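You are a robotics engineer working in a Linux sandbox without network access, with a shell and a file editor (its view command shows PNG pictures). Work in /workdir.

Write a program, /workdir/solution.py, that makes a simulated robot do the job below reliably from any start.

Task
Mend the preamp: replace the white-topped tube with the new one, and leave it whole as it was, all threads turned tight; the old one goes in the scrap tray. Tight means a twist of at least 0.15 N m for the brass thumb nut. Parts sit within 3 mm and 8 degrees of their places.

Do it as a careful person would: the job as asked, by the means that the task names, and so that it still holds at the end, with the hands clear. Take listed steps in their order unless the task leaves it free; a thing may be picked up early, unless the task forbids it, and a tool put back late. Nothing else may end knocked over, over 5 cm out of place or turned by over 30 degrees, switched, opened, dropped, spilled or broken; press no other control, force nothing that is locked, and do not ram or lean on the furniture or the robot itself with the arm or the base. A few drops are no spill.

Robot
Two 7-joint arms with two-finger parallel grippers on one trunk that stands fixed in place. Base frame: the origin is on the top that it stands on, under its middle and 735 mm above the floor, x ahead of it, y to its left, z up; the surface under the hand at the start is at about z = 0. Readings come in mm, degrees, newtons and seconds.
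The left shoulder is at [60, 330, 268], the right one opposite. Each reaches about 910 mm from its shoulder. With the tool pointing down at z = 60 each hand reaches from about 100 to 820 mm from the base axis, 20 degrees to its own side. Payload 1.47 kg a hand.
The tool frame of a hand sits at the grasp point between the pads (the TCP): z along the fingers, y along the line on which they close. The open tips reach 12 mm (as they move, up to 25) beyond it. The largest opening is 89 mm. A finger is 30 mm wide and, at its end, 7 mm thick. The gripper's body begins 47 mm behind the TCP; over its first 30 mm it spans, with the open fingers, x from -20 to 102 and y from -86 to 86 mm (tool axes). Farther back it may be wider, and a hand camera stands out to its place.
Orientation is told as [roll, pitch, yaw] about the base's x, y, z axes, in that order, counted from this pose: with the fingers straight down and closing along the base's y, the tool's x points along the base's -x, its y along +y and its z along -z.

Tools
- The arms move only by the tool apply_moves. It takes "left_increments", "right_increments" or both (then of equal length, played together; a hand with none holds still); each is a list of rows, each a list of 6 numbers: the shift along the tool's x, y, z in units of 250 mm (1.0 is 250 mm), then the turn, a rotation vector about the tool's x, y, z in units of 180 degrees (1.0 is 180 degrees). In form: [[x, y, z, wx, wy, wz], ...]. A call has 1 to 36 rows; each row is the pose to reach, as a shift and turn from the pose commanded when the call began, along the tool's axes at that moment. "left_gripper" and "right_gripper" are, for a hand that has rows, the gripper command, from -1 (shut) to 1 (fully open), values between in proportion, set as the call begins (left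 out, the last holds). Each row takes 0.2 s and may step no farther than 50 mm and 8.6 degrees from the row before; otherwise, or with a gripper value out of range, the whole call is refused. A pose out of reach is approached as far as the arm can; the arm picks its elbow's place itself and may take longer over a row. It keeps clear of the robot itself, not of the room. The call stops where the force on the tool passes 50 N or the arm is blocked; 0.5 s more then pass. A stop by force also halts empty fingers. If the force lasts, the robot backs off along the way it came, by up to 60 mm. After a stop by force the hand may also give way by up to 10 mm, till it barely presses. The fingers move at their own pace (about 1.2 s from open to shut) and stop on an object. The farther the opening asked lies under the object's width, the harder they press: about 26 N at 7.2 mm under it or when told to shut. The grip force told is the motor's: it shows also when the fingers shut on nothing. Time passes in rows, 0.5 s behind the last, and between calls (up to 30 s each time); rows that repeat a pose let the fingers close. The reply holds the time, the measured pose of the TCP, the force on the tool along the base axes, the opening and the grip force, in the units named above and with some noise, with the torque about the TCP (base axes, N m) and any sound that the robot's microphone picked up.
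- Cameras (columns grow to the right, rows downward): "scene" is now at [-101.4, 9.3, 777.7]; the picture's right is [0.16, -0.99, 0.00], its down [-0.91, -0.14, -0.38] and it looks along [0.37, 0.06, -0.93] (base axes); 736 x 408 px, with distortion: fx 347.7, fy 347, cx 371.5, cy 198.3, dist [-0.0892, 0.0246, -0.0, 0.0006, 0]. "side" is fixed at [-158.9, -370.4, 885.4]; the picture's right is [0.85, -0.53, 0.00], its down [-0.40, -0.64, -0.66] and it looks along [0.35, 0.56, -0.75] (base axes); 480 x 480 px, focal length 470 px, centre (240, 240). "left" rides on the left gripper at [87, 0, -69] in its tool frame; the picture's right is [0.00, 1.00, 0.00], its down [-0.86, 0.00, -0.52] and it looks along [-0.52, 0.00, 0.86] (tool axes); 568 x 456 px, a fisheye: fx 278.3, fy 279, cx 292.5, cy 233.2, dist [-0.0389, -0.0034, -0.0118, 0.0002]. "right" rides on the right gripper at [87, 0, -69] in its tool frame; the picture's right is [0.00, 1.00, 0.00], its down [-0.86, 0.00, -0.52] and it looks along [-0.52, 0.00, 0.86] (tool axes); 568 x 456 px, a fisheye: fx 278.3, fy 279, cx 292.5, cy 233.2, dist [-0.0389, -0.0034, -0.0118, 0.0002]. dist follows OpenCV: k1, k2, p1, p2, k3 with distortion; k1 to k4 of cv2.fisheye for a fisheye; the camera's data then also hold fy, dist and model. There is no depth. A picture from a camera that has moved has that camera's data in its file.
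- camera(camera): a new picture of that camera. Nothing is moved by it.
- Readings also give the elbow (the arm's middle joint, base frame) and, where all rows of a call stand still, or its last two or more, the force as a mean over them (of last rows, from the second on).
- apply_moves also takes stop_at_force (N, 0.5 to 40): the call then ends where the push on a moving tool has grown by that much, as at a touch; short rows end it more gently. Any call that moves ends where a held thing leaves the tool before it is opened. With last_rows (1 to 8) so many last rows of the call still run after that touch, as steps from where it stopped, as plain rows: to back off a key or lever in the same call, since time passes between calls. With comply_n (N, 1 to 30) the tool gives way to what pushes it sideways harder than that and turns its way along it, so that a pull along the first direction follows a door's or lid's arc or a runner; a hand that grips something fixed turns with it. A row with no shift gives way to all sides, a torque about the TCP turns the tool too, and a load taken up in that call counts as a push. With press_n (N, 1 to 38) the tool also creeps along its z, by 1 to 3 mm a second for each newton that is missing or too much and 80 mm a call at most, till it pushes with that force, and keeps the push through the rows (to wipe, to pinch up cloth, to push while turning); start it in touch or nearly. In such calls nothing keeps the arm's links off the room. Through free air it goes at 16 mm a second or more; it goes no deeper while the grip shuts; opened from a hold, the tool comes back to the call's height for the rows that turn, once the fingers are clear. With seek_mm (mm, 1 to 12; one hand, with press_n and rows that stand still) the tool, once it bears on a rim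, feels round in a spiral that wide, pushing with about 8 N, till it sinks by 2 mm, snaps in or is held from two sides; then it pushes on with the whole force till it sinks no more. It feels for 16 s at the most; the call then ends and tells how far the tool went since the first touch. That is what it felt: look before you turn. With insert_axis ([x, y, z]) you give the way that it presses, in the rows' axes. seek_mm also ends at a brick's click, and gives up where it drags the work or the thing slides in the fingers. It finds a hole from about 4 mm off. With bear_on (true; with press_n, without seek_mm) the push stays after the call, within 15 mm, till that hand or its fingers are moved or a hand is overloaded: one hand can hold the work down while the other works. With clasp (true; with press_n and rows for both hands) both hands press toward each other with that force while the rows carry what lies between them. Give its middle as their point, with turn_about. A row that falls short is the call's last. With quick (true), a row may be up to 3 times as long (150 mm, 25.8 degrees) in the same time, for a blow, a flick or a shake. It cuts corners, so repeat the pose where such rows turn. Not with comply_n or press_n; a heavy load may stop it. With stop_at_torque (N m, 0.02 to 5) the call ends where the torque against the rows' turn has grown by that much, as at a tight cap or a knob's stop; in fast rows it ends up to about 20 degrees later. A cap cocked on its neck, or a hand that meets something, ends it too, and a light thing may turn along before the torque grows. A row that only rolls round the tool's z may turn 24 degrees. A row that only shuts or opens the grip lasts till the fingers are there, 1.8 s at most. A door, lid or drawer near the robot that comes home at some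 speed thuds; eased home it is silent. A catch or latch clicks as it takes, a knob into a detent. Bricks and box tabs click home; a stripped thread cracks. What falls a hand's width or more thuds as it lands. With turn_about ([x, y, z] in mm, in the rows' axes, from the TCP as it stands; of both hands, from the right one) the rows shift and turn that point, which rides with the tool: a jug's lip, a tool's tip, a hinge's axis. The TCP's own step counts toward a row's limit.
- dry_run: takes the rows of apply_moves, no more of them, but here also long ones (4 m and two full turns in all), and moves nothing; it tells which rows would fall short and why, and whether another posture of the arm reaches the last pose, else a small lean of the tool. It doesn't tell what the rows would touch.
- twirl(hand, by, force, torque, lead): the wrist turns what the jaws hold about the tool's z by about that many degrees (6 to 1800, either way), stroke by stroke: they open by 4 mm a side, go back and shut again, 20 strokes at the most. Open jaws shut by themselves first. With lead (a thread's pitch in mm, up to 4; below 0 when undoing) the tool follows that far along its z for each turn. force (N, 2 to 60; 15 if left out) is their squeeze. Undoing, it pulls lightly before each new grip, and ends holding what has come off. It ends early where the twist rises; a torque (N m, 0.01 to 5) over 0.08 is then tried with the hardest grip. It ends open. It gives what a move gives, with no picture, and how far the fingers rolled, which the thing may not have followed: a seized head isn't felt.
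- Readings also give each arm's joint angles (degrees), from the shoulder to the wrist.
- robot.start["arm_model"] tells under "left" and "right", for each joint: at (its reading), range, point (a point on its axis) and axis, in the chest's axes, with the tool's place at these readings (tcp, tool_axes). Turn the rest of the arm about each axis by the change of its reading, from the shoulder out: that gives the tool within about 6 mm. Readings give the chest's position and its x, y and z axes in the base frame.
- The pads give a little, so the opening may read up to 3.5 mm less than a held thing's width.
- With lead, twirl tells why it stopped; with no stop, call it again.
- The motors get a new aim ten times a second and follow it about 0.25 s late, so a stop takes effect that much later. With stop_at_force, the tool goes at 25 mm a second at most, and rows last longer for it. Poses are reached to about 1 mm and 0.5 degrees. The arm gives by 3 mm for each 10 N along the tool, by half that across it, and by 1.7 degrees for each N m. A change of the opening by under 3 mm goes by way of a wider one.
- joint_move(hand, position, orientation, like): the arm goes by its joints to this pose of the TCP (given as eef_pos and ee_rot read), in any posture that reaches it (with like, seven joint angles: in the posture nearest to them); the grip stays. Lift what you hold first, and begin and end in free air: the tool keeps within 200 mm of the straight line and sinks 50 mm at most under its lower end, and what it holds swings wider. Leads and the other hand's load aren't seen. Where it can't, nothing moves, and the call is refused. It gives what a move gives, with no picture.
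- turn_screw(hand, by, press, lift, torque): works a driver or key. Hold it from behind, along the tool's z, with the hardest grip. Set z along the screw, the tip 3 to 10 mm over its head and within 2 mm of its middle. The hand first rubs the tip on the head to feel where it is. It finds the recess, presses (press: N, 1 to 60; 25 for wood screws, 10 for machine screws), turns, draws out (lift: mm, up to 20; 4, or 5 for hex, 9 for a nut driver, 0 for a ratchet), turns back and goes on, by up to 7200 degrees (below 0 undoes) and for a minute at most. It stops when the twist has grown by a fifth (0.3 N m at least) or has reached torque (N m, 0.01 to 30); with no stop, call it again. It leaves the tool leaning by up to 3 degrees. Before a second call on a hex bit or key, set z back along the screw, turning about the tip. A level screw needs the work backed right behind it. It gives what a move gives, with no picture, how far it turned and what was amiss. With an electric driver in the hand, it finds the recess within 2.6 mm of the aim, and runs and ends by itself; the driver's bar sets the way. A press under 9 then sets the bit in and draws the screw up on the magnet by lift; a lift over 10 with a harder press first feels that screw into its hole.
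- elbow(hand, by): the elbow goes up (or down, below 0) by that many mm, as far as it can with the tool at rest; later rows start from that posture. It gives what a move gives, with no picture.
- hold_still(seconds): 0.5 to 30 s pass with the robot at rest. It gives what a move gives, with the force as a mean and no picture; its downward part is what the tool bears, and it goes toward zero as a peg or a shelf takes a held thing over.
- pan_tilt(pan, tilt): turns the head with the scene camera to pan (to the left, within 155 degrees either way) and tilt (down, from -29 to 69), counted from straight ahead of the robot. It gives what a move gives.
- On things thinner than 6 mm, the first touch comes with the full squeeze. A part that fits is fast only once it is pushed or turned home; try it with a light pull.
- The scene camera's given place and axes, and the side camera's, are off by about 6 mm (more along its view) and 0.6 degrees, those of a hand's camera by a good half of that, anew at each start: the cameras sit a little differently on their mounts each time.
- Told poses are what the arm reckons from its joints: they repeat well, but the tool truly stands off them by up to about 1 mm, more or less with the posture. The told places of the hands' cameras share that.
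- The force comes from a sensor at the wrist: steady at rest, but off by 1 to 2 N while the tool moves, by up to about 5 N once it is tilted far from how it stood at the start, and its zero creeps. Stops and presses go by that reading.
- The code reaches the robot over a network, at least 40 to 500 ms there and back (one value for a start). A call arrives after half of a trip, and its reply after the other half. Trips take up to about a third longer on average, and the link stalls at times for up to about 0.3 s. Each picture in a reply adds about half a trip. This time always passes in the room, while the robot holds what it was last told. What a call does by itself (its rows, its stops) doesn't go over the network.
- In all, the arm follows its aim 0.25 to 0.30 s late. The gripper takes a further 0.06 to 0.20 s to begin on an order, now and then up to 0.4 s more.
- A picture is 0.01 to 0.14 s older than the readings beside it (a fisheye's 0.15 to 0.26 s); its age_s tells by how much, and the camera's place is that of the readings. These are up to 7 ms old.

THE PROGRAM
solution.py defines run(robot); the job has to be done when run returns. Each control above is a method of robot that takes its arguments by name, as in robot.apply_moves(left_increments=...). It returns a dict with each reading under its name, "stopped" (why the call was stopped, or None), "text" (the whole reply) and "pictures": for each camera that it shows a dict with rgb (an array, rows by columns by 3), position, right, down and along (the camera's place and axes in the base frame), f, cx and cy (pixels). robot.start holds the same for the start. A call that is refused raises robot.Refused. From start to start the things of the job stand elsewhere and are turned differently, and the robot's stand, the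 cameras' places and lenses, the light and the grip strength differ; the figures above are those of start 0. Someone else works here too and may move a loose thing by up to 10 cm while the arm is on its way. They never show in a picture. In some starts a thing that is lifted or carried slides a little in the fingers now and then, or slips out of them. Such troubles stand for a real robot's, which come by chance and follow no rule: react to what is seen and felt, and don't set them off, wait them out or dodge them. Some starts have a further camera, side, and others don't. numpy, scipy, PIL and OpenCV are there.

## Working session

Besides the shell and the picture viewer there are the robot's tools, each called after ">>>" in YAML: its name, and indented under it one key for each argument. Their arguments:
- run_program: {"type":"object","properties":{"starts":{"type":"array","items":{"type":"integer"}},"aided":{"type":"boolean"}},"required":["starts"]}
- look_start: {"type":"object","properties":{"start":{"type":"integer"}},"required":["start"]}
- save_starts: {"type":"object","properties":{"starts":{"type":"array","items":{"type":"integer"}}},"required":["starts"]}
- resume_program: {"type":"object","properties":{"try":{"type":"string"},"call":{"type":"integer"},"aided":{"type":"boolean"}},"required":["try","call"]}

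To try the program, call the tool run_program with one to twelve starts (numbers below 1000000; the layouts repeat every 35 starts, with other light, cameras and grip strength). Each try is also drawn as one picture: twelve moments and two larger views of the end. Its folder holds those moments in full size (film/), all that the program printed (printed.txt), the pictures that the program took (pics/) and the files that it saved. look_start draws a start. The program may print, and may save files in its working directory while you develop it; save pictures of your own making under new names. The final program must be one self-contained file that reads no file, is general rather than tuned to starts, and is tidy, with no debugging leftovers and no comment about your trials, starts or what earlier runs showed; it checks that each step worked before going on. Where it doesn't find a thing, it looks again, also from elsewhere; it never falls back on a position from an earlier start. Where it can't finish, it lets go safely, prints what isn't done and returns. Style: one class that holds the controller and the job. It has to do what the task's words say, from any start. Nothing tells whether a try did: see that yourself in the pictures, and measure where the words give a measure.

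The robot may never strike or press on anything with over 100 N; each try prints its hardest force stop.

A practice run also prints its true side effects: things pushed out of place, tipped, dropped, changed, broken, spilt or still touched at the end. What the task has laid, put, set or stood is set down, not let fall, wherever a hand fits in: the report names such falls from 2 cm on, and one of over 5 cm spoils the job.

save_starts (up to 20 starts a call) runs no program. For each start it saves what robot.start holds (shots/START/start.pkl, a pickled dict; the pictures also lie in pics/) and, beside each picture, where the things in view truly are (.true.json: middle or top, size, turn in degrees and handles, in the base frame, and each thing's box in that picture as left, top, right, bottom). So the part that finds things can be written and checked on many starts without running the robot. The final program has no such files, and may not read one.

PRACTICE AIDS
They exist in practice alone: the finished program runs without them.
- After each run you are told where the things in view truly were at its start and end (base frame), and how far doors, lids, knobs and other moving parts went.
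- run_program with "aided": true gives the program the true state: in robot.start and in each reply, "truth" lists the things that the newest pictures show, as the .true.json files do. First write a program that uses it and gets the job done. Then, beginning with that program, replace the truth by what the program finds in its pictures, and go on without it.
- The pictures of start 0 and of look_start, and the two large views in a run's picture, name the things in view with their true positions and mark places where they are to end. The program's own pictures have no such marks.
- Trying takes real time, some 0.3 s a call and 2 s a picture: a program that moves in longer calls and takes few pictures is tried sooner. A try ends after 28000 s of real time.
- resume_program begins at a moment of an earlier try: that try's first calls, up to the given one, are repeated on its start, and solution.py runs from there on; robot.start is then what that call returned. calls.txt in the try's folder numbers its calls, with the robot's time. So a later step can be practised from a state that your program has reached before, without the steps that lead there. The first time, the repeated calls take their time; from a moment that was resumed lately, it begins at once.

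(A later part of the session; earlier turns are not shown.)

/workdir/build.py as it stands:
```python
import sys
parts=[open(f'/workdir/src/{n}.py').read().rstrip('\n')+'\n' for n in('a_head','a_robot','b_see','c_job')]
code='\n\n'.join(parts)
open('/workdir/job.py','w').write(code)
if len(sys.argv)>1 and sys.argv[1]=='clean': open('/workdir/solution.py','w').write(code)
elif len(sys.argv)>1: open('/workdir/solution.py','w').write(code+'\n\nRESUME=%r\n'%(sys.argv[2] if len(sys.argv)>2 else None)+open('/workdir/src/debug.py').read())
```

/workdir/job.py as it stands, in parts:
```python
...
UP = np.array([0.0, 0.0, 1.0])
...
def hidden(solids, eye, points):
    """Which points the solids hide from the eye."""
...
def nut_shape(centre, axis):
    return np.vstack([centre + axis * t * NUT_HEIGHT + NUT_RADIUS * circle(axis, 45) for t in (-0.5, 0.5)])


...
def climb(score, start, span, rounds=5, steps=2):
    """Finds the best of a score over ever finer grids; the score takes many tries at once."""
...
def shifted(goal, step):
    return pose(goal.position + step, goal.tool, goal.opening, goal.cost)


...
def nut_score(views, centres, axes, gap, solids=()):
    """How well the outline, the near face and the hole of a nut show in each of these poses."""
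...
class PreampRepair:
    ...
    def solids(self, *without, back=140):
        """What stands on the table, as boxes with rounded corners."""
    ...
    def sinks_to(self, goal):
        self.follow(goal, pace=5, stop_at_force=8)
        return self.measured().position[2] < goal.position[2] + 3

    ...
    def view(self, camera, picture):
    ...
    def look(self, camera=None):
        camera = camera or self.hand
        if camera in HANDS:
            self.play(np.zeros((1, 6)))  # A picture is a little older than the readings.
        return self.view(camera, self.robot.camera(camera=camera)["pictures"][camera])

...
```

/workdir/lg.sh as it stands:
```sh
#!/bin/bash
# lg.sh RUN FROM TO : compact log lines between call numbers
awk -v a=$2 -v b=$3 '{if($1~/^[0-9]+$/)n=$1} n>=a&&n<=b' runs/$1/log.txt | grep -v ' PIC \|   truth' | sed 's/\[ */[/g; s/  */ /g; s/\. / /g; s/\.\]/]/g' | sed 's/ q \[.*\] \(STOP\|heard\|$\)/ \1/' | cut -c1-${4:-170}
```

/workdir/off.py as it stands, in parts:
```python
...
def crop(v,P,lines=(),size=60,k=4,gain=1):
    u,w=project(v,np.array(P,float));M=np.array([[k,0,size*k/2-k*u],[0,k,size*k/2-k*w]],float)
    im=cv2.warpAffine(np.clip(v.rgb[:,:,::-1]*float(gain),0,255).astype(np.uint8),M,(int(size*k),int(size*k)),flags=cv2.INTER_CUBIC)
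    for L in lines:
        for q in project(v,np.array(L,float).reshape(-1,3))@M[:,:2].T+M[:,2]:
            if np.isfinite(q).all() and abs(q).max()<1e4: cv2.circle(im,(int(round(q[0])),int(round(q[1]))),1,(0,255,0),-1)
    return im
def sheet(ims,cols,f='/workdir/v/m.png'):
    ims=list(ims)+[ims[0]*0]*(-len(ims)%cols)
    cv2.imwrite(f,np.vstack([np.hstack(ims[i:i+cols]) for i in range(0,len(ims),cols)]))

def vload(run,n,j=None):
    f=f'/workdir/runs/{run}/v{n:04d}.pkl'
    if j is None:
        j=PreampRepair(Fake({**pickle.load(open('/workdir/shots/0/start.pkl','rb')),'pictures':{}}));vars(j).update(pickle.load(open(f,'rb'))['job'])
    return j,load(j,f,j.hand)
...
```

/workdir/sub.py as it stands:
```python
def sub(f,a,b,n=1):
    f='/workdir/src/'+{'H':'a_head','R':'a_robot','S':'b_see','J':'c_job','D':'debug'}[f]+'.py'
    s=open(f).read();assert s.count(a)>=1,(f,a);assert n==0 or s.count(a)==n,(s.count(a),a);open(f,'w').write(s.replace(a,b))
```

>>> resume_program:
  try: "039_start54"
  call: 618
  aided: true

```text
start 54: the program ran to its end; ended at 1439 s after 194 calls; force stops 0; side effects: none; picture: runs/040_start54/film.png
truly, at the start (base frame, mm): tube cage middle [245.0, 200.0, 81.0], turned -90.0 degrees; tube middle [245.0, 226.0, 77.0], turned -90.0 degrees; tube middle [175.0, 349.0, 37.0], turned -117.0 degrees; brass thumb nut middle [245.0, 268.0, 129.0], turned -90.0 degrees; brass thumb nut middle [245.0, 132.0, 129.0], turned -90.0 degrees; white-topped tube middle [245.0, 174.0, 77.0], turned -90.0 degrees; scrap tray top [232.0, -238.0, 4.0], turned -109.0 degrees; teal band t-shirt middle [455.0, 622.0, 36.0], its own corners (two of the hem, then the upper outer ends) [[376.0, 622.0, 2.0], [448.0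, 633.0, 2.0], [502.0, 529.0, 1.0], [400.0, 705.0, 1.0]], the middle of its top edge [537.0, 609.0, 5.0], 19% lying open; tube preamp middle [269.0, 200.0, 72.0], turned -90.0 degrees; preamp leaflet middle [510.0, 232.0, 133.0], turned -84.0 degrees; preamp board middle [275.0, 200.0, 12.0], turned -90.0 degrees
truly, at the end (base frame, mm): tube cage middle [242.0, 198.0, 81.0], turned -90.0 degrees; tube middle [243.0, 225.0, 77.0], turned -90.0 degrees; tube middle [242.0, 173.0, 77.0], turned -88.0 degrees; brass thumb nut middle [243.0, 267.0, 129.0], turned -66.0 degrees; brass thumb nut middle [243.0, 131.0, 129.0], turned -143.0 degrees; white-topped tube middle [236.0, -232.0, 41.0], turned -93.0 degrees; scrap tray top [232.0, -238.0, 4.0], turned -109.0 degrees; orange band t-shirt middle [445.0, -222.0, 36.0], its own corners (two of the hem, then the upper outer ends) [[524.0, -223.0, 2.0], [452.0, -233.0, 2.0], [398.0, -130.0, 1.0], [500.0, -305.0, 1.0]], the middle of its top edge [363.0, -209.0, 5.0], 19% lying open; preamp leaflet middle [510.0, 232.0, 133.0], turned -84.0 degrees; tube preamp middle [267.0, 199.0, 72.0], turned -90.0 degrees; scrap tray middle [232.0, -238.0, 14.0], turned -109.0 degrees; preamp board middle [274.0, 199.0, 12.0], turned -90.0 degrees
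The preamp is mended.
```

```bash
cd /workdir; ./lg.sh 040_start54 650 700 150 | head -60; for s in 54 29 30 32 33 37 39 42 45 51 69; do echo -n "$s: "; grep -o '(tube prea, [0-9]*, [0-9]*\|^## [a-z]* [a-z]* [a-z]*' runs/039_start$s/log.txt | sed 's/(tube prea, //; s/## \(....\).*/\1/; s/, /,/' | tr '\n' ' '; echo; done
```

```text
650 t1128 r 16 [197.9 59.1 117 ] [-0 0 15] F [0.4 0 0.1] Mz 0.01 w 88.8 
651 t1129 r 1 [197.9 59 117 ] [-0 0 15] F [0.5 -0.2 0.2] Mz 0.01 w 88.8 
 = spot_nut {centre=[284.98, 81.36, 17.19] axis=[0.0, 0.0, 1.0] tilt=0.0 score=0.91}
654 t1135 r 1 {'gripper': -0.1} [197.9 59.1 116.9] [-0 0 15] F [0.2 -0.2 0.3] Mz 0.0 w 40.0 
655 t1140 r 22 [239.4 70.1 179.1] [-5 4 -131] F [0.5 -0.1 0.5] Mz 0.02 w 40.0 
656 t1145 r 22 [284.9 72.8 110.1] [0 -12 90] F [0.5 -0.1 0.4] Mz 0.03 w 40.0 
657 t1146 r 1 [284.6 73 110 ] [0 -12 90] F [0.3 0 0.5] Mz 0.02 w 40.0 
 = climb [285.36, 80.29, 17.19] 0.77
659 t1149 r 14 {'stop_at_force': 8} [284.9 72.7 40.2] [0 -12 90] F [0.5 -0.1 0.3] Mz 0.04 w 40.0 
660 t1151 r 7 {'stop_at_force': 3} [284.8 74.3 40 ] [0 -12 90] F [0.4 -0.7 0.4] Mz 0.02 w 40.0 STOP stopped in row 5 (right hand): the force on the to
661 t1152 r 1 {'gripper': -1.0} [284.9 74.1 40.2] [0 -12 90] F [0.7 -0.9 0.9] Mz 0.01 w 23.2 
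662 t1154 r 6 [284.9 74.3 55.5] [0 -12 90] F [-0.6 -2.1 -0.1] Mz 0.01 w 23.2 
663 t1156 r 4 [285.3 74.4 109.8] [0 -12 90] F [0.5 -0.1 -0.2] Mz 0.03 w 23.2 
665 t1157 r 3 [285 35 108.7] [0 -12 90] F [0.5 -0.2 -0.1] Mz 0.02 w 23.2 
666 t1160 r 13 {'stop_at_force': 5} [285.2 35.1 45.5] [0 -12 90] F [0.4 -0.1 0.2] Mz 0.03 w 23.2 
667 t1162 r 10 {'stop_at_force': 4} [285.3 34.8 40.2] [0 -12 90] F [0.5 -0.1 0.6] Mz 0.03 w 23.2 STOP stopped in row 5 (right hand): the force on the 
668 t1163 r 1 {'gripper': -0.21} [285.3 34.8 40.1] [0 -12 90] F [0.3 -0.1 0.3] Mz 0.02 w 35.2 
669 t1165 r 5 [285.8 34.7 110.4] [0 -12 90] F [0.3 0 0.1] Mz 0.02 w 35.2 
671 t1167 r 1 {'gripper': 1.0} [285.7 34.7 110.1] [0 -12 90] F [0.3 -0.1 0.1] Mz 0.02 w 88.4 
672 t1168 r 4 [286 -48.3 118.1] [0 0 90] F [0.3 0.4 0.4] Mz 0.01 w 88.4 
673 t1169 r 1 [286 -47.9 118.1] [0 0 90] F [0.4 0.1 0.3] Mz 0.01 w 88.4 
676 t1174 r 20 [348.1 106.2 117 ] [0 -0 -135] F [0.2 -0.3 0.5] Mz 0.01 w 88.4 
677 t1175 r 1 [348 106.1 117 ] [0 -0 -135] F [0.2 -0.4 0.5] Mz 0.0 w 88.4 
680 t1180 r 22 [195.1 41.9 117.3] [0 -0 0] F [0.1 -0.3 0.7] Mz 0.01 w 88.4 
681 t1181 r 1 [195.1 41.9 117 ] [0 -0 0] F [0.2 -0.4 0.3] Mz 0.01 w 88.4 
682 t1182 r 1 [195.1 42 117.1] [0 -0 0] F [0.2 -0.3 0.2] Mz 0.01 w 88.4 
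 = spot_nut {centre=[284.45, 41.86, 17.09] axis=[0.0, 0.0, 1.0] tilt=0.0 score=0.9}
685 t1185 r 1 {'gripper': -0.1} [195.1 41.9 117 ] [0 -0 0] F [0.3 -0.3 0.3] Mz 0.01 w 39.6 
686 t1190 r 22 [259.2 44.1 139.9] [0 -0 -152] F [0.3 -0.1 0.2] Mz 0.02 w 39.6 
687 t1193 r 10 [284.2 41.1 107.4] [0 -0 150] F [0 -0.2 0.4] Mz 0.01 w 39.6 
688 t1194 r 1 [284.1 41.2 107.6] [0 -0 150] F [0.2 -0.2 0.1] Mz 0.01 w 39.6 
 = climb [284.45, 42.23, 17.09] 0.84
690 t1198 r 14 {'stop_at_force': 8} [285 42.5 37.4] [0 0 150] F [0.4 -0.2 0.6] Mz 0.01 w 39.6 
691 t1199 r 1 {'gripper': -1.0} [285.1 42.6 37.7] [0 0 150] F [0.4 -0.1 0.7] Mz 0.01 w 24.8 
692 t1201 r 6 [284.9 42.2 54.2] [0 0 150] F [0.5 -0.3 -0.4] Mz 0.01 w 24.8 
693 t1202 r 4 [283.8 42.3 107.4] [0 0 150] F [0.3 -0.2 0.1] Mz 0.02 w 24.8 
695 t1205 r 12 [242.4 267 196.6] [-0 0 -180] F [0.4 -0.1 0.1] Mz 0.01 w 24.8 
696 t1208 r 7 {'stop_at_force': 5} [243.1 266.9 164.1] [-0 -0 -180] F [0.3 0 0.3] Mz 0.01 w 24.8 
697 t1209 r 6 {'stop_at_force': 4} [243.6 267.3 157.3] [-0 -0 -180] F [1.3 0.4 0.7] Mz 0.0 w 24.8 STOP stopped in row 6 (right hand): the force on the
 nuts [(268, -36), (132, -138)]
698 t1212 r 10 {'press_n': 5} [243.4 267.3 157.3] [-0 -0 -180] F [2.1 1.1 4.2] Mz -0.01 w 24.8 
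 nuts [(267, -36), (132, -138)]
699 t1214 r 10 {'press_n': 1.5} [243.3 267.2 157.3] [-0 -0 -180] F [2.5 2.6 1.4] Mz 0.0 w 24.8 
 nuts [(267, -36), (131, -138)]
700 t1216 r 1 {'gripper': -0.17} [242.7 267.3 157.1] [0 -0 -180] F [0.4 -0.3 0.2] Mz 0.02 w 36.8 
 nuts [(267, -36), (131, -138)]
54: find 269,200 stan 269,200 take 269,200 take 268,200 take 268,200 lay  268,200 put  fit  268,200 put  268,200 tigh 268,200 let  268,200 draw 268,200 tigh 268,199 tigh 268,199 let  268,199 draw 268,199 tigh 267,199 let  267,199 draw 267,199 tigh 267,199 let  267,199 draw 267,199 tigh 
29: find 269,200 stan 269,200 take 269,200 take 269,199 take 269,199 lay  269,199 put  269,199 fit  269,199 put  269,199 let  269,199 draw 269,199 put  269,199 tigh 269,199 let  269,199 draw 269,199 tigh 269,199 tigh 269,199 try  268,199 move 268,199 
30: find 269,200 stan 269,200 take 269,199 take 268,199 take 268,199 lay  268,199 put  fit  268,200 put  268,200 tigh 268,200 tigh 268,200 let  268,200 draw 268,200 tigh 268,199 try  267,199 move 267,199 
32: find 269,200 stan 269,200 take 269,200 take 270,201 let  270,201 draw 270,201 take 270,201 take 270,201 lay  270,201 put  270,201 fit  270,201 put  270,201 tigh 270,202 tigh 270,202 try  270,202 move 270,202 
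33: find 269,200 stan 269,200 take 269,200 take 269,200 take 269,200 lay  269,200 put  fit  269,200 put  269,201 tigh 268,201 tigh 268,201 try  268,201 move 268,201 
37: find 269,200 stan 269,200 take 269,200 take 269,200 take 269,200 lay  269,200 put  fit  269,200 put  269,200 tigh 269,200 tigh 268,199 try  268,199 move 268,199 
39: find 269,200 stan 269,200 take 269,200 take 269,201 take 269,201 lay  269,201 put  269,201 fit  269,201 put  269,202 tigh 269,202 tigh 269,202 try  269,202 move 269,202 
42: find 269,200 stan 269,200 take 269,200 take 270,199 take 270,199 lay  270,199 put  270,199 fit  270,200 put  270,200 tigh 270,201 tigh 270,200 try  270,200 move 270,200 
45: find 269,250 stan 269,250 take 269,250 take 269,250 take 269,250 lay  269,250 put  fit  269,251 put  270,251 tigh 270,251 tigh 270,252 try  270,252 move 270,252 
51: find 269,200 stan 269,200 take 269,200 take 270,200 take 270,200 lay  270,200 put  270,200 fit  270,200 put  270,200 tigh 271,200 tigh 271,200 try  271,200 move 271,200 
69: find 269,200 stan 269,200 take 269,200 take 269,200 take 269,200 lay  269,200 put  269,200 fit  269,200 put  269,200 tigh 269,199 tigh 268,199 try  268,199 move 268,199 
```

View /workdir/runs/040_start54/film.png

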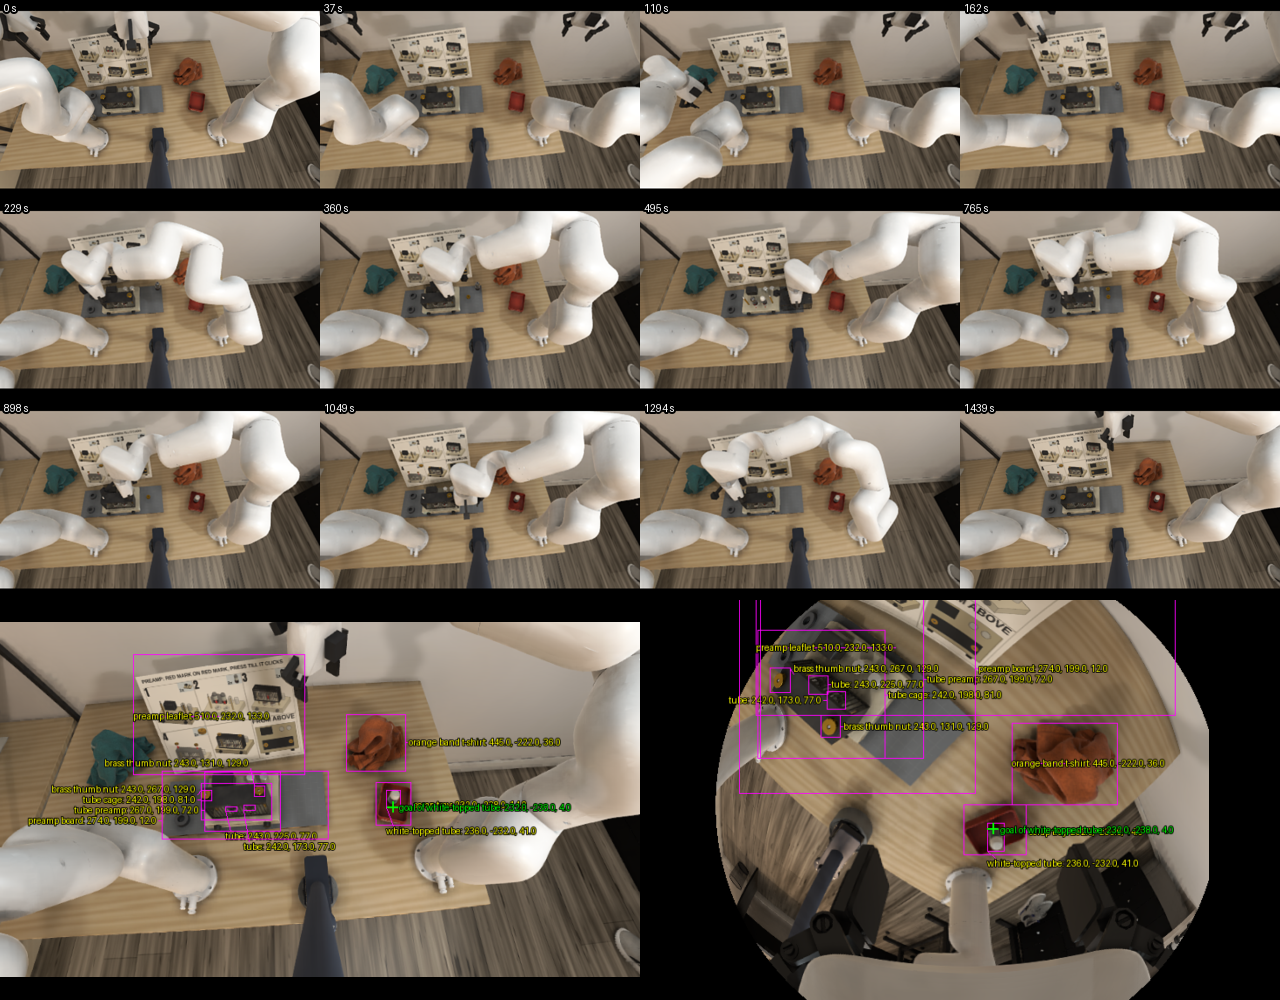

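```bash
cd /workdir; ./lg.sh 039_start54 100 172 140 | grep -v nuts | head -75
```

```text
101 t197 r 1 {'gripper': 0.01} [314.8 -102.2 145.6] [-0 -0 75] F [0.1 0 0.1] Mz 0.01 w 45.2 
102 t202 r 22 [333.1 52.8 189.6] [-0 -0 164] F [0.2 -0.1 0.1] Mz 0.01 w 45.2 
103 t207 r 22 [287.1 207.2 200.1] [-0 0 -107] F [0 -0.2 0.1] Mz 0.0 w 45.2 
104 t210 r 11 [244.5 267.7 194 ] [-0 -0 -67] F [0.2 0 0.3] Mz 0.0 w 45.2 
105 t211 r 1 [244.7 267.7 194 ] [-0 -0 -67] F [0.4 -0.2 0.1] Mz 0.0 w 45.2 
108 t216 r 22 [244.6 267.6 194 ] [-0 -0 140] F [0.4 -0.1 0.2] Mz 0.0 w 45.2 
109 t218 r 5 [245.1 267.6 194.3] [-0 -0 113] F [0 0 0.4] Mz 0.0 w 45.2 
110 t219 r 1 [245 267.5 194 ] [-0 -0 113] F [0.2 -0.1 0.1] Mz 0.0 w 45.2 
 = fit_nut [244.96, 267.39, 135.87] 0.78
112 t220 r 2 [245.1 266.5 180.6] [-0 -0 113] F [0.2 -0.4 0.3] Mz 0.0 w 45.2 
113 t222 r 6 {'stop_at_force': 8} [245.2 267.5 150.6] [-0 -0 113] F [0.4 0.1 0.2] Mz 0.0 w 45.2 
114 t223 r 1 {'gripper': -1.0} [245.4 267.7 150.8] [-0 -0 113] F [1.2 0.4 0.3] Mz 0.0 w 23.2 
115 t226 r 8 [245.3 267.6 151.4] [0 0 -67] F [0.5 -0.8 0.4] Mz 0.02 w 23.2 
116 t227 r 1 {'gripper': -0.24} [245.3 267.6 151.3] [0 0 -67] F [0.2 -0.2 0.2] Mz 0.0 w 34.4 
117 t229 r 8 [245.5 267.4 151.4] [0 -0 113] F [0 -0.1 0.1] Mz 0.0 w 34.4 
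118 t231 r 1 {'gripper': -1.0} [245.4 267.4 151.2] [0 -0 113] F [0.3 0 0.3] Mz -0.01 w 23.2 
119 t233 r 8 [245.2 267.8 151.8] [-0 0 -67] F [0.2 -0.7 0.3] Mz 0.02 w 23.2 
120 t234 r 1 {'gripper': -0.24} [245.3 267.8 151.8] [-0 0 -67] F [0.1 -0.3 0.3] Mz 0.0 w 34.4 
121 t236 r 8 [245.8 267.5 151.7] [0 -0 113] F [0 -0.4 0.3] Mz 0.0 w 34.4 
122 t238 r 1 {'gripper': -1.0} [245.4 267.6 151.8] [0 -0 113] F [0 -0.3 0.4] Mz 0.0 w 23.2 
123 t240 r 8 [245.5 267.7 152.5] [-0 0 -67] F [0.2 -0.2 0.2] Mz 0.03 w 23.2 
124 t241 r 1 {'gripper': -0.24} [245.5 267.7 152.5] [-0 0 -67] F [-0.1 -0.1 0.3] Mz 0.0 w 34.4 
125 t243 r 8 [245 267.3 152.8] [-0 -0 113] F [0 -0.2 0.4] Mz 0.0 w 34.4 
126 t245 r 1 {'gripper': -1.0} [245.5 267.6 152.8] [-0 -0 113] F [0.5 -0.1 0.2] Mz -0.02 w 23.2 
127 t247 r 8 [245.3 267.6 153.5] [0 0 -67] F [0.1 -0.2 0.1] Mz -0.01 w 23.2 
128 t248 r 1 {'gripper': -0.24} [245.3 267.6 153.5] [0 0 -67] F [0.1 -0.3 0.1] Mz 0.0 w 34.4 
129 t251 r 8 [245 268.2 152.5] [0 -0 113] F [-0.1 -0.2 0.5] Mz 0.0 w 34.4 
130 t252 r 1 {'gripper': -1.0} [245.2 268 153.2] [0 -0 113] F [0.5 0.1 0.2] Mz -0.01 w 23.2 
131 t254 r 8 [245.3 267.3 153.9] [0 0 -67] F [0.6 -0.7 0.2] Mz 0.02 w 23.2 
132 t255 r 1 {'gripper': -0.24} [245.3 267.3 153.9] [0 0 -67] F [0.2 -0.3 0.2] Mz 0.0 w 34.4 
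133 t258 r 8 [244.9 267.7 153.5] [0 0 113] F [0 0 0.4] Mz 0.01 w 34.4 
134 t259 r 1 {'gripper': -1.0} [245 268.1 153.6] [-0 0 113] F [1.3 1 0.3] Mz 0.01 w 23.2 
135 t261 r 8 [245.5 267.3 154 ] [-0 0 -67] F [1.1 -0.3 0.4] Mz -0.02 w 23.2 
136 t262 r 1 {'gripper': -0.24} [245.1 267.5 154 ] [-0 0 -67] F [0.2 -0.2 0.2] Mz 0.0 w 34.4 
137 t265 r 8 [244.7 267.7 154.3] [0 -0 113] F [0.3 -0.3 0 ] Mz 0.0 w 34.4 
138 t266 r 1 {'gripper': -1.0} [245.2 267.7 154.3] [0 -0 113] F [1.5 0.8 0.3] Mz 0.01 w 23.2 
139 t269 r 8 [245.2 267.8 154.8] [-0 0 -67] F [0.2 -0.3 0.3] Mz 0.0 w 23.2 
140 t270 r 1 {'gripper': -0.24} [245.2 267.8 154.8] [-0 0 -67] F [0.2 -0.3 0.1] Mz 0.0 w 34.4 
141 t272 r 8 [245.2 267.6 154.5] [0 -0 112] F [0.3 -0.1 0.4] Mz 0.0 w 34.4 
142 t273 r 1 {'gripper': -1.0} [245.2 267.7 154.6] [0 -0 113] F [0.5 -0.1 0.2] Mz -0.01 w 23.2 
143 t276 r 8 [245 267.6 155.1] [-0 0 -67] F [0.4 -0.6 -0.1] Mz -0.01 w 23.2 
144 t277 r 1 {'gripper': -0.24} [245 267.6 155.1] [-0 0 -67] F [0.3 -0.3 0.2] Mz 0.01 w 34.4 
145 t279 r 8 [245.3 267.3 155.1] [0 -0 112] F [0.3 -0.5 0.1] Mz 0.0 w 34.4 
146 t280 r 1 {'gripper': -1.0} [245 267.6 155.3] [-0 -0 113] F [0.7 0.4 0 ] Mz -0.01 w 23.2 
147 t282 r 8 [245.2 267.6 155.6] [-0 0 -67] F [0.8 -0.5 0.2] Mz 0.0 w 23.2 
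148 t284 r 1 {'gripper': -0.24} [245.2 267.6 155.6] [-0 0 -67] F [0.2 -0.4 0.4] Mz 0.0 w 34.4 
149 t286 r 8 [244.9 268.1 155.7] [0 -0 113] F [0 -0.2 0 ] Mz 0.0 w 34.4 
150 t288 r 1 {'gripper': -1.0} [245 268.1 156 ] [0 -0 113] F [0.1 -0.1 0.1] Mz -0.02 w 23.2 
151 t290 r 8 [245.3 267.2 156.3] [-0 0 -67] F [-0.3 -3.6 0.8] Mz -0.02 w 23.2 
152 t291 r 1 {'gripper': -0.24} [245.1 267.4 155.6] [-0 0 -67] F [0.2 -0.4 0.4] Mz 0.0 w 34.4 
153 t293 r 8 [245.1 267.3 156.1] [0 -0 113] F [0.2 -0.2 0.5] Mz 0.01 w 34.4 
154 t295 r 1 {'gripper': -1.0} [244.9 267.5 155.6] [-0 -0 113] F [1.2 0.7 0.2] Mz 0.01 w 23.2 
155 t297 r 8 [245.1 267.6 156.5] [0 0 -67] F [0.7 0 0.1] Mz -0.01 w 23.2 
156 t298 r 1 {'gripper': -0.24} [245.1 267.6 156.5] [0 0 -67] F [0.3 -0.3 0.3] Mz 0.0 w 34.4 
157 t300 r 8 [245.2 267.9 157 ] [0 -0 113] F [0.4 -0.3 0.4] Mz 0.0 w 34.4 
158 t302 r 1 {'gripper': -1.0} [245 268 157] [0 -0 113] F [0 -0.4 0.5] Mz -0.02 w 23.2 
159 t304 r 8 [244.7 267.3 157.3] [-0 0 -67] F [0.5 -0.2 0.2] Mz 0.0 w 23.2 
160 t305 r 1 {'gripper': -0.24} [245.1 267.3 157.2] [0 0 -67] F [0.1 -0.2 0.2] Mz 0.0 w 34.4 
161 t307 r 8 [244.9 267.9 156.6] [0 -0 113] F [0.5 -0.6 0 ] Mz 0.0 w 34.4 
162 t309 r 1 {'gripper': -1.0} [245.1 267.9 157.4] [0 -0 113] F [0.3 -0.1 0.9] Mz 0.0 w 23.2 
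163 t311 r 8 [244.8 267.6 157.5] [0 0 -67] F [0.7 -0.4 0.2] Mz 0.0 w 23.2 
164 t313 r 7 {'stop_at_force': 5} [244.6 267.5 163.4] [0 0 -67] F [0.4 -0.4 -0.2] Mz 0.0 w 23.2 
165 t315 r 6 [245.1 267.8 179.5] [0 0 -67] F [0.3 -0.3 -0.1] Mz 0.0 w 23.2 
166 t317 r 4 [245.1 266.9 233.3] [0 0 -67] F [0.3 -0.4 0 ] Mz 0.0 w 23.2 
168 t322 r 22 [284.9 144.6 212.5] [0 -0 -146] F [0.1 -0.2 0 ] Mz 0.0 w 23.2 
169 t326 r 18 [284.9 41.3 106.5] [0 0 158] F [0.2 -0.2 0 ] Mz 0.0 w 23.2 
170 t330 r 13 {'stop_at_force': 5} [285.5 42.7 43.7] [0 0 158] F [0.1 -0.2 -0.1] Mz 0.0 w 23.2 
171 t331 r 10 {'stop_at_force': 4} [286 43.1 38 ] [0 0 158] F [0.2 -0.5 0.8] Mz 0.01 w 23.2 STOP stopped in row 6 (right hand): the force on
172 t332 r 1 {'gripper': -0.21} [286 43.1 37.9] [0 0 158] F [0.3 -0.1 0.5] Mz 0.01 w 35.2 
```

```bash
cd /workdir; python3 build.py dev /workdir/runs/039_start31/s0171.pkl
```

```text
(no output)
```

>>> resume_program:
  try: "039_start31"
  call: 171
  aided: true

```text
start 31: the program ran to its end; ended at 1590 s after 717 calls; force stops 0; side effects: none; picture: runs/041_start31/film.png
truly, at the start (base frame, mm): tube cage middle [245.0, 200.0, 81.0], turned -90.0 degrees; tube middle [245.0, 226.0, 77.0], turned -90.0 degrees; tube middle [314.0, 334.0, 46.0], turned 84.0 degrees; brass thumb nut middle [245.0, 268.0, 129.0], turned -90.0 degrees; brass thumb nut middle [245.0, 132.0, 129.0], turned -90.0 degrees; white-topped tube middle [245.0, 174.0, 77.0], turned -90.0 degrees; scrap tray top [233.0, -245.0, 4.0], turned -105.0 degrees; preamp leaflet middle [535.0, 161.0, 133.0], turned -85.0 degrees; tube preamp middle [269.0, 200.0, 72.0], turned -90.0 degrees; teal band t-shirt middle [455.0, 622.0, 36.0], its own corners (two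 of the hem, then the upper outer ends) [[376.0, 622.0, 2.0], [448.0, 633.0, 2.0], [502.0, 529.0, 1.0], [400.0, 705.0, 1.0]], the middle of its top edge [537.0, 609.0, 5.0], 19% lying open; preamp board middle [275.0, 200.0, 12.0], turned -90.0 degrees; orange band t-shirt middle [445.0, -222.0, 36.0], its own corners (two of the hem, then the upper outer ends) [[524.0, -223.0, 2.0], [452.0, -233.0, 2.0], [398.0, -130.0, 1.0], [500.0, -305.0, 1.0]], the middle of its top edge [363.0, -209.0, 5.0], 19% lying open
truly, at the end (base frame, mm): tube cage middle [244.0, 199.0, 81.0], turned -90.0 degrees; tube middle [244.0, 226.0, 77.0], turned -90.0 degrees; tube middle [244.0, 174.0, 77.0], turned -91.0 degrees; brass thumb nut middle [244.0, 268.0, 129.0], turned -147.0 degrees; brass thumb nut middle [244.0, 132.0, 129.0], turned -129.0 degrees; white-topped tube middle [234.0, -237.0, 41.0], turned -90.0 degrees; scrap tray top [233.0, -245.0, 4.0], turned -105.0 degrees; preamp leaflet middle [535.0, 161.0, 133.0], turned -85.0 degrees; orange band t-shirt middle [445.0, -222.0, 36.0], its own corners (two of the hem, then the upper outer ends) [[524.0, -223.0, 2.0], [452.0, -233.0, 2.0], [398.0, -130.0, 1.0], [500.0, -305.0, 1.0]], the middle of its top edge [363.0, -209.0, 5.0], 19% lying open; tube preamp middle [268.0, 200.0, 72.0], turned -90.0 degrees; scrap tray middle [233.0, -245.0, 14.0], turned -105.0 degrees; preamp board middle [275.0, 200.0, 12.0], turned -90.0 degrees
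Trying to tighten the right nut: the right nut slipped out
The preamp is mended.
```

```bash
cd /workdir; grep '^##\|^!!' runs/041_start31/log.txt; ./lg.sh 041_start31 204 215 150; ./lg.sh 041_start31 314 345 150
```

```text
## take off the left nut after call 171 03:40:13 preamp [244.5 200.   -0.2]
## take off the right nut after call 206 03:41:07 preamp [244.5 200.   -0.2]
## take off the cage after call 278 03:43:13 preamp [244.5 200.   -0.2]
## lay the nuts ready after call 301 03:43:43 preamp [244.1 200.2  -0.1]
## put the old tube in the tray after call 332 03:44:32 preamp [244.1 200.2  -0.1]
## fit the new tube after call 380 03:45:32 preamp [244.  200.2  -0.1]
## put the cage back after call 461 03:47:15 preamp [244.1 200.3   0. ]
## tighten the right nut after call 505 03:48:26 preamp [243.9 200.    0.1]
!! the right nut slipped out
## let go after call 527 03:49:01 preamp [243.9 200.    0.1]
## draw back after call 528 03:49:02 preamp [243.9 200.    0.1]
## tighten the right nut after call 532 03:49:07 preamp [243.9 200.    0.1]
## tighten the left nut after call 641 03:52:30 preamp [243.9 200.    0.1]
## try both nuts again after call 855 03:59:20 preamp [243.9 200.    0.1]
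## move the hands clear after call 884 04:00:29 preamp [243.9 200.    0.1]
204 t373 r 14 [310.7 173.1 146 ] [0 -0 105] F [0.1 0 0.2] Mz 0.01 w 88.8 
205 t374 r 1 [310.8 173.3 146 ] [0 -0 105] F [0.1 -0.2 0.2] Mz 0.0 w 88.8 
 = spot_nut {centre=[287.98, 260.51, 45.5] axis=[0.0, 0.0, -1.0] tilt=180.0 score=0.61}
## take off the right nut after call 206 03:41:07 preamp [244.5 200 -0.2]
208 t394 r 1 {'gripper': 0.01} [310.8 173.2 145.9] [0 -0 105] F [0.1 -0.4 0.2] Mz 0.0 w 44.8 
209 t398 r 22 [256.3 141.3 192.2] [0 0 -107] F [0.3 -0.4 0 ] Mz 0.0 w 44.8 
210 t401 r 7 [244.6 132.4 193.6] [0 0 -72] F [0.2 -0.3 0.2] Mz 0.0 w 44.8 
211 t401 r 1 [244.6 132.5 193.6] [0 0 -72] F [0 -0.5 0.1] Mz 0.0 w 44.8 
214 t407 r 22 [244.3 131.9 194.2] [0 -0 136] F [-0.1 -0.4 0.2] Mz 0.0 w 44.8 
215 t409 r 5 [244 131.9 193.9] [0 0 108] F [0.2 -0.4 0.3] Mz 0.0 w 44.8 
314 t578 r 14 [311.4 173.5 145.2] [0 -0 105] F [0.4 -0.3 0.4] Mz 0.0 w 88.3 
315 t579 r 1 [311.5 173.6 145.2] [0 -0 105] F [0.1 -0.2 0.4] Mz 0.0 w 88.3 
 = spot_nut {centre=[288.86, 261.64, 45.5] axis=[0.0, 0.0, -1.0] tilt=180.0 score=0.63}
318 t589 r 1 {'gripper': -0.1} [311.5 173.6 145.1] [0 -0 105] F [0.3 -0.5 0.5] Mz 0.0 w 39.7 
319 t592 r 16 [282.9 261.7 135.8] [0 0 180] F [0.1 -0.3 0.3] Mz 0.0 w 39.7 
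320 t593 r 1 [282.8 261.7 136 ] [0 0 180] F [0.1 -0.6 0.5] Mz 0.0 w 39.7 
 = climb [285.92, 260.82, 45.5] 0.24
322 t597 r 14 {'stop_at_force': 8} [280.8 261.7 65.9] [0 -0 -180] F [0.3 -0.2 0.6] Mz 0.01 w 39.7 
323 t600 r 7 {'stop_at_force': 3} [285.6 262 66.2] [0 -0 -180] F [-0.5 0.1 0.2] Mz 0.0 w 39.7 STOP stopped in row 7 (right hand): the force on the too
324 t601 r 1 {'gripper': -1.0} [285.6 261.9 66.2] [0 -0 -180] F [0.2 -0.6 0.5] Mz -0.01 w 24.3 
325 t603 r 6 [285.4 261.6 82.5] [0 0 -180] F [0.3 -0.4 -0.2] Mz 0.0 w 24.3 
326 t604 r 4 [286.2 261.6 136.7] [0 -0 -180] F [0.4 -0.4 0 ] Mz 0.0 w 24.3 
328 t609 r 14 [312.5 -98.9 96.5] [-0 -0 130] F [0.4 -0.2 0.2] Mz 0.01 w 24.3 
329 t612 r 13 {'stop_at_force': 5} [313.5 -97.8 34.1] [-0 -0 130] F [0.3 -0.3 0.2] Mz 0.0 w 24.3 
330 t614 r 10 {'stop_at_force': 4} [313 -97.8 27.2] [-0 -0 130] F [0.1 -0.4 1 ] Mz 0.01 w 24.3 STOP stopped in row 6 (right hand): the force on the to
331 t615 r 1 {'gripper': -0.18} [313 -97.8 27.1] [-0 -0 130] F [0.3 -0.3 0.6] Mz 0.01 w 36.5 
332 t616 r 5 [313.2 -98 97.2] [-0 -0 130] F [0.3 -0.1 0.5] Mz 0.0 w 36.5 
## put the old tube in the tray after call 332 03:44:32 preamp [244.1 200.2 -0.1]
334 t618 r 1 {'gripper': 1.0} [313.3 -97.9 97.1] [-0 -0 130] F [0.4 -0.3 0.3] Mz 0.0 w 88.8 
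335 t622 r 13 [244.8 180.8 223.3] [0 0 90] F [0.4 -0.3 0.3] Mz 0.0 w 88.8 
336 t622 r 1 [244.8 180.8 223.3] [0 0 90] F [0.2 -0.4 0.6] Mz 0.0 w 88.8 
339 t626 r 15 [265 200.8 223 ] [0 0 180] F [0.1 -0.6 0.5] Mz 0.0 w 88.8 
340 t627 r 1 [265 200.6 222.8] [0 0 180] F [0.4 -0.2 0.5] Mz 0.0 w 88.8 
343 t631 r 14 [243.8 220 222.7] [0 0 -90] F [0.1 -0.4 0.4] Mz 0.0 w 88.8 
344 t632 r 1 [243.9 220.1 222.8] [0 0 -90] F [0.3 -0.5 0.4] Mz 0.0 w 88.8 
```

```bash
cd /workdir; for f in runs/0[2-4]*_start*/log.txt; do grep -H -B3 '^!!.*slipped' $f | grep 'left the tool\|^.*!!' | sed 's/runs.//; s/.log.txt//; s/\[ */[/g; s/  */ /g; s/ F .* w / w /; s/ q .*STOP stopped in/ /; s/(right hand.*one//' | tr '\n' ' ' | sed 's/slipped out /\n/g' | sed 's/[0-9]*_start[0-9]*:!!//' ; done | cut -c1-170
```

```text
026_start0-169 t408 r 4 [194.6 217.1 233.5] [0. -0. -64.] w 0.0  row 4   the left nut 
026_start7-589 t1231 r 4 [209.9 29. 106.9] [0. -0. -0.] w 0.0  row 4   the left nut 
 the left nut 
031_start18-200 t386 r 6 [194.5 218.1 179.6] [0. 0. -64.] w 0.0  row 6   the left nut 
 the right nut 
033_start23-252 t498 r 4 [195.2 151.7 192.4] [0. 0. -90.] w 0.0  row 4   the cage 
036_start0-158 t381 r 21 [237.5 35.4 162. ] [0. 0. 174.] w 0.0  row 14  heard: thud  the left nut 
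 the right nut 
036_start13-462 t775 r 22 [314.2 72.1 158. ] [0. 0. -68.] w 0.0  row 11  heard: thud  the right nut 
 the left nut 
 the right nut 
038_start27-447 t874 r 17 [235.9 14.9 214.8] [-0. 0. -68.] w 18.0  row 16   the cage 
039_start29-463 t854 r 4 [230.4 -4.3 211.2] [-0. 0. -90.] w 0.0  row 4  heard: thud  the cage 
 the right nut 
039_start31-165 t321 r 22 [244.7 268.2 233.9] [-0. 0. -67.] w 0.0  row 1   the left nut 
039_start31-698 t1195 r 4 [243.7 200.7 241. ] [0. 0. -90.] w 0.0  row 4   the cage 
 the cage 
 the right nut 
 the right nut 
039_start54-611 t1074 r 12 [267.2 202.7 201. ] [0. -0. 171.] w 0.0  row 9  heard: thud  the left nut 
 the right nut 
```

```bash
cd /workdir; ./lg.sh 039_start31 690 740 170 | cut -c1-170 | head -70; echo ....; ./lg.sh 039_start31 810 824 170
```

```text
 = fit_place [243.39, 200.85, -0.06] 0.56
692 t1181 r 1 {'gripper': 0.75} [263.8 200.2 222.5] [-0 0 180] F [0.6 -0.2 0.6] Mz 0.0 w 78.4 
693 t1184 r 14 [243.2 200.6 191.6] [0 0 -90] F [0.4 -0.4 0.7] Mz 0.01 w 78.4 
694 t1188 r 14 {'stop_at_force': 8} [243.4 200.6 121.5] [0 -0 -90] F [0.4 -0.2 0.6] Mz 0.01 w 78.4 
695 t1190 r 1 {'gripper': -1.0} [243.6 200.7 122.6] [0 0 -90] F [0.4 -0.2 1.2] Mz 0.01 w 56.0 
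696 t1192 r 6 [243.6 200.4 138.1] [0 0 -90] F [0.7 -0.3 -1 ] Mz 0.0 w 56.0 
697 t1193 r 4 [243.4 201.4 192.5] [0 0 -90] F [0.7 -0.3 -1 ] Mz 0.01 w 56.0 
698 t1195 r 4 [243.7 200.7 241 ] [0 0 -90] F [0.5 -0.1 0.6] Mz 0.0 w 0.0 STOP stopped in row 4 (right hand): the held thing left the tool; the commanded pose is now the m
699 t1196 r 1 {'gripper': -0.66} [243.7 200.7 241 ] [0 0 -90] F [0.3 0.1 0.5] Mz 0.0 w 14.7 
!! the cage slipped out
## let go after call 699 02:56:49 preamp [243.4 200.9 -0.1]
700 t1198 r 2 [243.7 200.9 260.4] [0 0 -90] F [0.5 -0.1 0.7] Mz 0.0 w 14.7 
## draw back after call 700 02:56:50 preamp [243.4 200.9 -0.1]
702 t1200 r 1 {'gripper': 1.0} [243.7 200.9 260 ] [0 0 -90] F [0.7 -0.2 0.6] Mz 0.0 w 88.8 
703 t1202 r 9 [359.7 -30.4 367.3] [0 -0 -135] F [0.5 0.1 0.5] Mz 0.0 w 88.8 
704 t1203 r J [360.6 -29.7 366 ] [0 -0 -135] F [0.6 0 0.7] Mz 0.01 w 88.8 
## tighten the left nut after call 704 02:56:56 preamp [243.4 200.9 -0.1]
706 t1206 r 11 [233.9 218.9 198.5] [0 0 -60] F [0.5 -0.4 0.6] Mz 0.0 w 88.8 
707 t1207 r 1 [234.2 218.5 198.8] [0 0 -60] F [0.5 0.1 0.7] Mz 0.0 w 88.8 
710 t1212 r 18 [264.3 200.9 198.5] [0 0 180] F [0.4 -0.1 0.7] Mz 0.0 w 88.8 
711 t1212 r 1 [264.5 200.9 198.5] [0 0 180] F [0.4 -0.1 0.6] Mz 0.0 w 88.8 
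 = spot_cage {centre=[246.08, 199.22, 138.0] place=[246.08, 199.22, 0.41] score=0.78}
714 t1216 r 1 {'gripper': 0.75} [264.5 200.9 198.5] [0 0 180] F [0.7 -0.1 0.8] Mz 0.0 w 77.6 
715 t1220 r 14 [246.4 199.3 207.1] [0 0 -90] F [0.6 -0.1 0.6] Mz 0.01 w 77.6 
716 t1224 r 15 {'stop_at_force': 8} [246.6 199.1 137 ] [0 0 -90] F [0.6 -0.1 0.7] Mz 0.01 w 77.6 
717 t1226 r 1 {'gripper': -1.0} [246.1 199 137.5] [0 0 -89] F [0.4 0 0.7] Mz 0.01 w 57.9 
718 t1228 r 6 [245.9 198.9 153.5] [0 0 -89] F [0.5 -0.2 -1.1] Mz 0.0 w 57.9 
719 t1229 r 4 [246.4 199.4 207 ] [-0 -0 -89] F [0.6 -0.2 -0.9] Mz 0.0 w 57.9 
720 t1230 r 4 [246.4 199.4 255.8] [0 -0 -90] F [0.5 -0.1 -0.7] Mz 0.0 w 57.9 
722 t1234 r 11 [230 -4.8 162 ] [0 -0 -90] F [0.4 -0.5 -0.9] Mz 0.01 w 57.9 
723 t1237 r 13 {'stop_at_force': 5} [229.7 -4.6 98.6] [-0 -0 -89] F [0.5 -0.1 -1 ] Mz 0.0 w 57.9 
724 t1238 r 10 {'stop_at_force': 4} [229.7 -4 95.4] [0 0 -89] F [0 -1.2 1.2] Mz -0.01 w 57.9 STOP stopped in row 4 (right hand): the force on the tool changed by as much 
725 t1240 r 1 {'gripper': 0.57} [229.6 -4 95.3] [0 0 -89] F [0 -0.3 0.6] Mz 0.01 w 70.4 
726 t1241 r 5 [229.3 -4.7 165.4] [0 0 -89] F [0.7 -0.2 0.6] Mz 0.0 w 70.1 
728 t1243 r 1 {'gripper': 1.0} [229.4 -4.6 165.5] [0 0 -89] F [0.7 -0.2 0.4] Mz 0.0 w 88.8 
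729 t1248 r 22 [213.5 204.3 158.2] [-0 0 -1] F [0.4 -0.2 0.8] Mz 0.0 w 88.8 
730 t1250 r 5 [201.3 238.1 145.7] [0 0 15] F [0.7 -0.2 0.5] Mz 0.0 w 88.8 
731 t1250 r 1 [201.4 238 145.8] [0 0 15] F [0.7 -0.3 0.7] Mz 0.0 w 88.8 
734 t1256 r 22 [263.6 258.4 302.6] [0 -0 -115] F [0.7 -0.3 0.5] Mz 0.0 w 88.8 
735 t1260 r 11 [287.9 261.9 205.8] [-0 0 -165] F [0.5 0 0.7] Mz 0.01 w 88.8 
736 t1260 r 1 [287.9 261.9 205.7] [-0 0 -165] F [0.7 -0.2 0.8] Mz 0.0 w 88.8 
739 t1264 r 14 [311.2 175.2 145.4] [-0 -0 105] F [0.4 0 0.8] Mz 0.01 w 88.8 
740 t1265 r 1 [311.3 175.2 145.6] [-0 -0 105] F [0.5 -0.2 0.5] Mz 0.01 w 88.8 
....
810 t1374 r 14 [243.2 201.3 191.4] [0 -0 -90] F [0.3 -0.2 0.6] Mz 0.0 w 78.1 
811 t1377 r 14 {'stop_at_force': 8} [243.1 200.2 121.8] [0 -0 -90] F [0.3 -0.4 0.8] Mz 0.0 w 78.1 
812 t1379 r 1 {'gripper': -1.0} [243.6 201 122.3] [-0 -0 -90] F [3 0.7 0.7] Mz 0.04 w 56.0 
813 t1381 r 6 [243.7 200.6 138 ] [-0 -0 -90] F [0.9 -0.3 -1 ] Mz 0.04 w 56.0 
814 t1382 r 4 [243.2 200.6 192.3] [-0 -0 -90] F [0.4 -0.3 -1 ] Mz 0.0 w 56.0 
815 t1384 r 4 [242.8 201.4 241.2] [-0 0 -90] F [0.5 -0.3 -0.9] Mz 0.0 w 56.0 
817 t1387 r 12 [229.6 -5 162.1] [-0 0 -90] F [0.6 -0.3 -1.1] Mz 0.0 w 56.0 
818 t1390 r 13 {'stop_at_force': 5} [230.1 -3.3 118.2] [0 0 -90] F [2.9 -0.6 5.4] Mz 0.04 w 14.7 STOP stopped in row 12 (right hand): the force on the tool changed by as 
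819 t1392 r 1 {'gripper': -0.66} [232.2 -3.4 118.8] [0 0 -90] F [0.3 -0.4 0.5] Mz 0.0 w 14.7 
!! the cage slipped out
## let go after call 819 03:00:03 preamp [243.5 201.1 -0.1]
820 t1394 r 5 [230.2 -4.9 184.9] [0 0 -90] F [0.4 -0.3 0.4] Mz -0.01 w 14.7 
821 t1395 r 2 [229.9 -2.7 187.7] [-0 0 -90] F [0.4 -0.4 0.5] Mz 0.0 w 14.7 
## draw back after call 821 03:00:04 preamp [243.5 201.1 -0.1]
823 t1397 r 1 {'gripper': 1.0} [229.9 -2.6 188.9] [-0 0 -90] F [0.5 -0.5 0.5] Mz 0.0 w 88.3 
824 t1399 r 8 [360.5 -29.6 367.6] [0 0 -135] F [0.5 -0.6 0.4] Mz 0.0 w 88.3 
```

```bash
cd /workdir; cat > e2.py <<'E'
from sub import sub
sub('J','''        views, over = [self.look()], self.aim
        centre, score = climb(lambda centres: nut_score(
            views, centres, np.tile(nut.axis, (len(centres), 1)), 1.5), nut.centre, (2, 2, 0))
        if score < 0.2:
            raise RuntimeError(f"the {name} isn't where it was")
        if not self.sinks_to(shifted(grasp, (centre - nut.centre) / 2)):
''','''        view, over = self.look(), self.aim
        if not hidden(self.solids(name, "tray", back=190), view.eye, nut.centre):
            centre, score = climb(lambda centres: nut_score(
                [view], centres, np.tile(nut.axis, (len(centres), 1)), 1.5), nut.centre, (2, 2, 0))
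            if score < 0.2:
                raise RuntimeError(f"the {name} isn't where it was")
            grasp = shifted(grasp, (centre - nut.centre) / 2)
        if not self.sinks_to(grasp):
''')
E
python3 e2.py; python3 build.py; python3 - <<'E'
from off import *
j,v=vload('041_start31',321)
c=np.array([288.86,261.64,45.5]);print(hidden(j.solids('left nut','tray',back=190),v.eye,c), v.eye)
sheet([crop(v,c,[nut_shape(c,UP)],90,5,1.5)],1)
E
```

```text
True [370.58 258.43 207.63]
```

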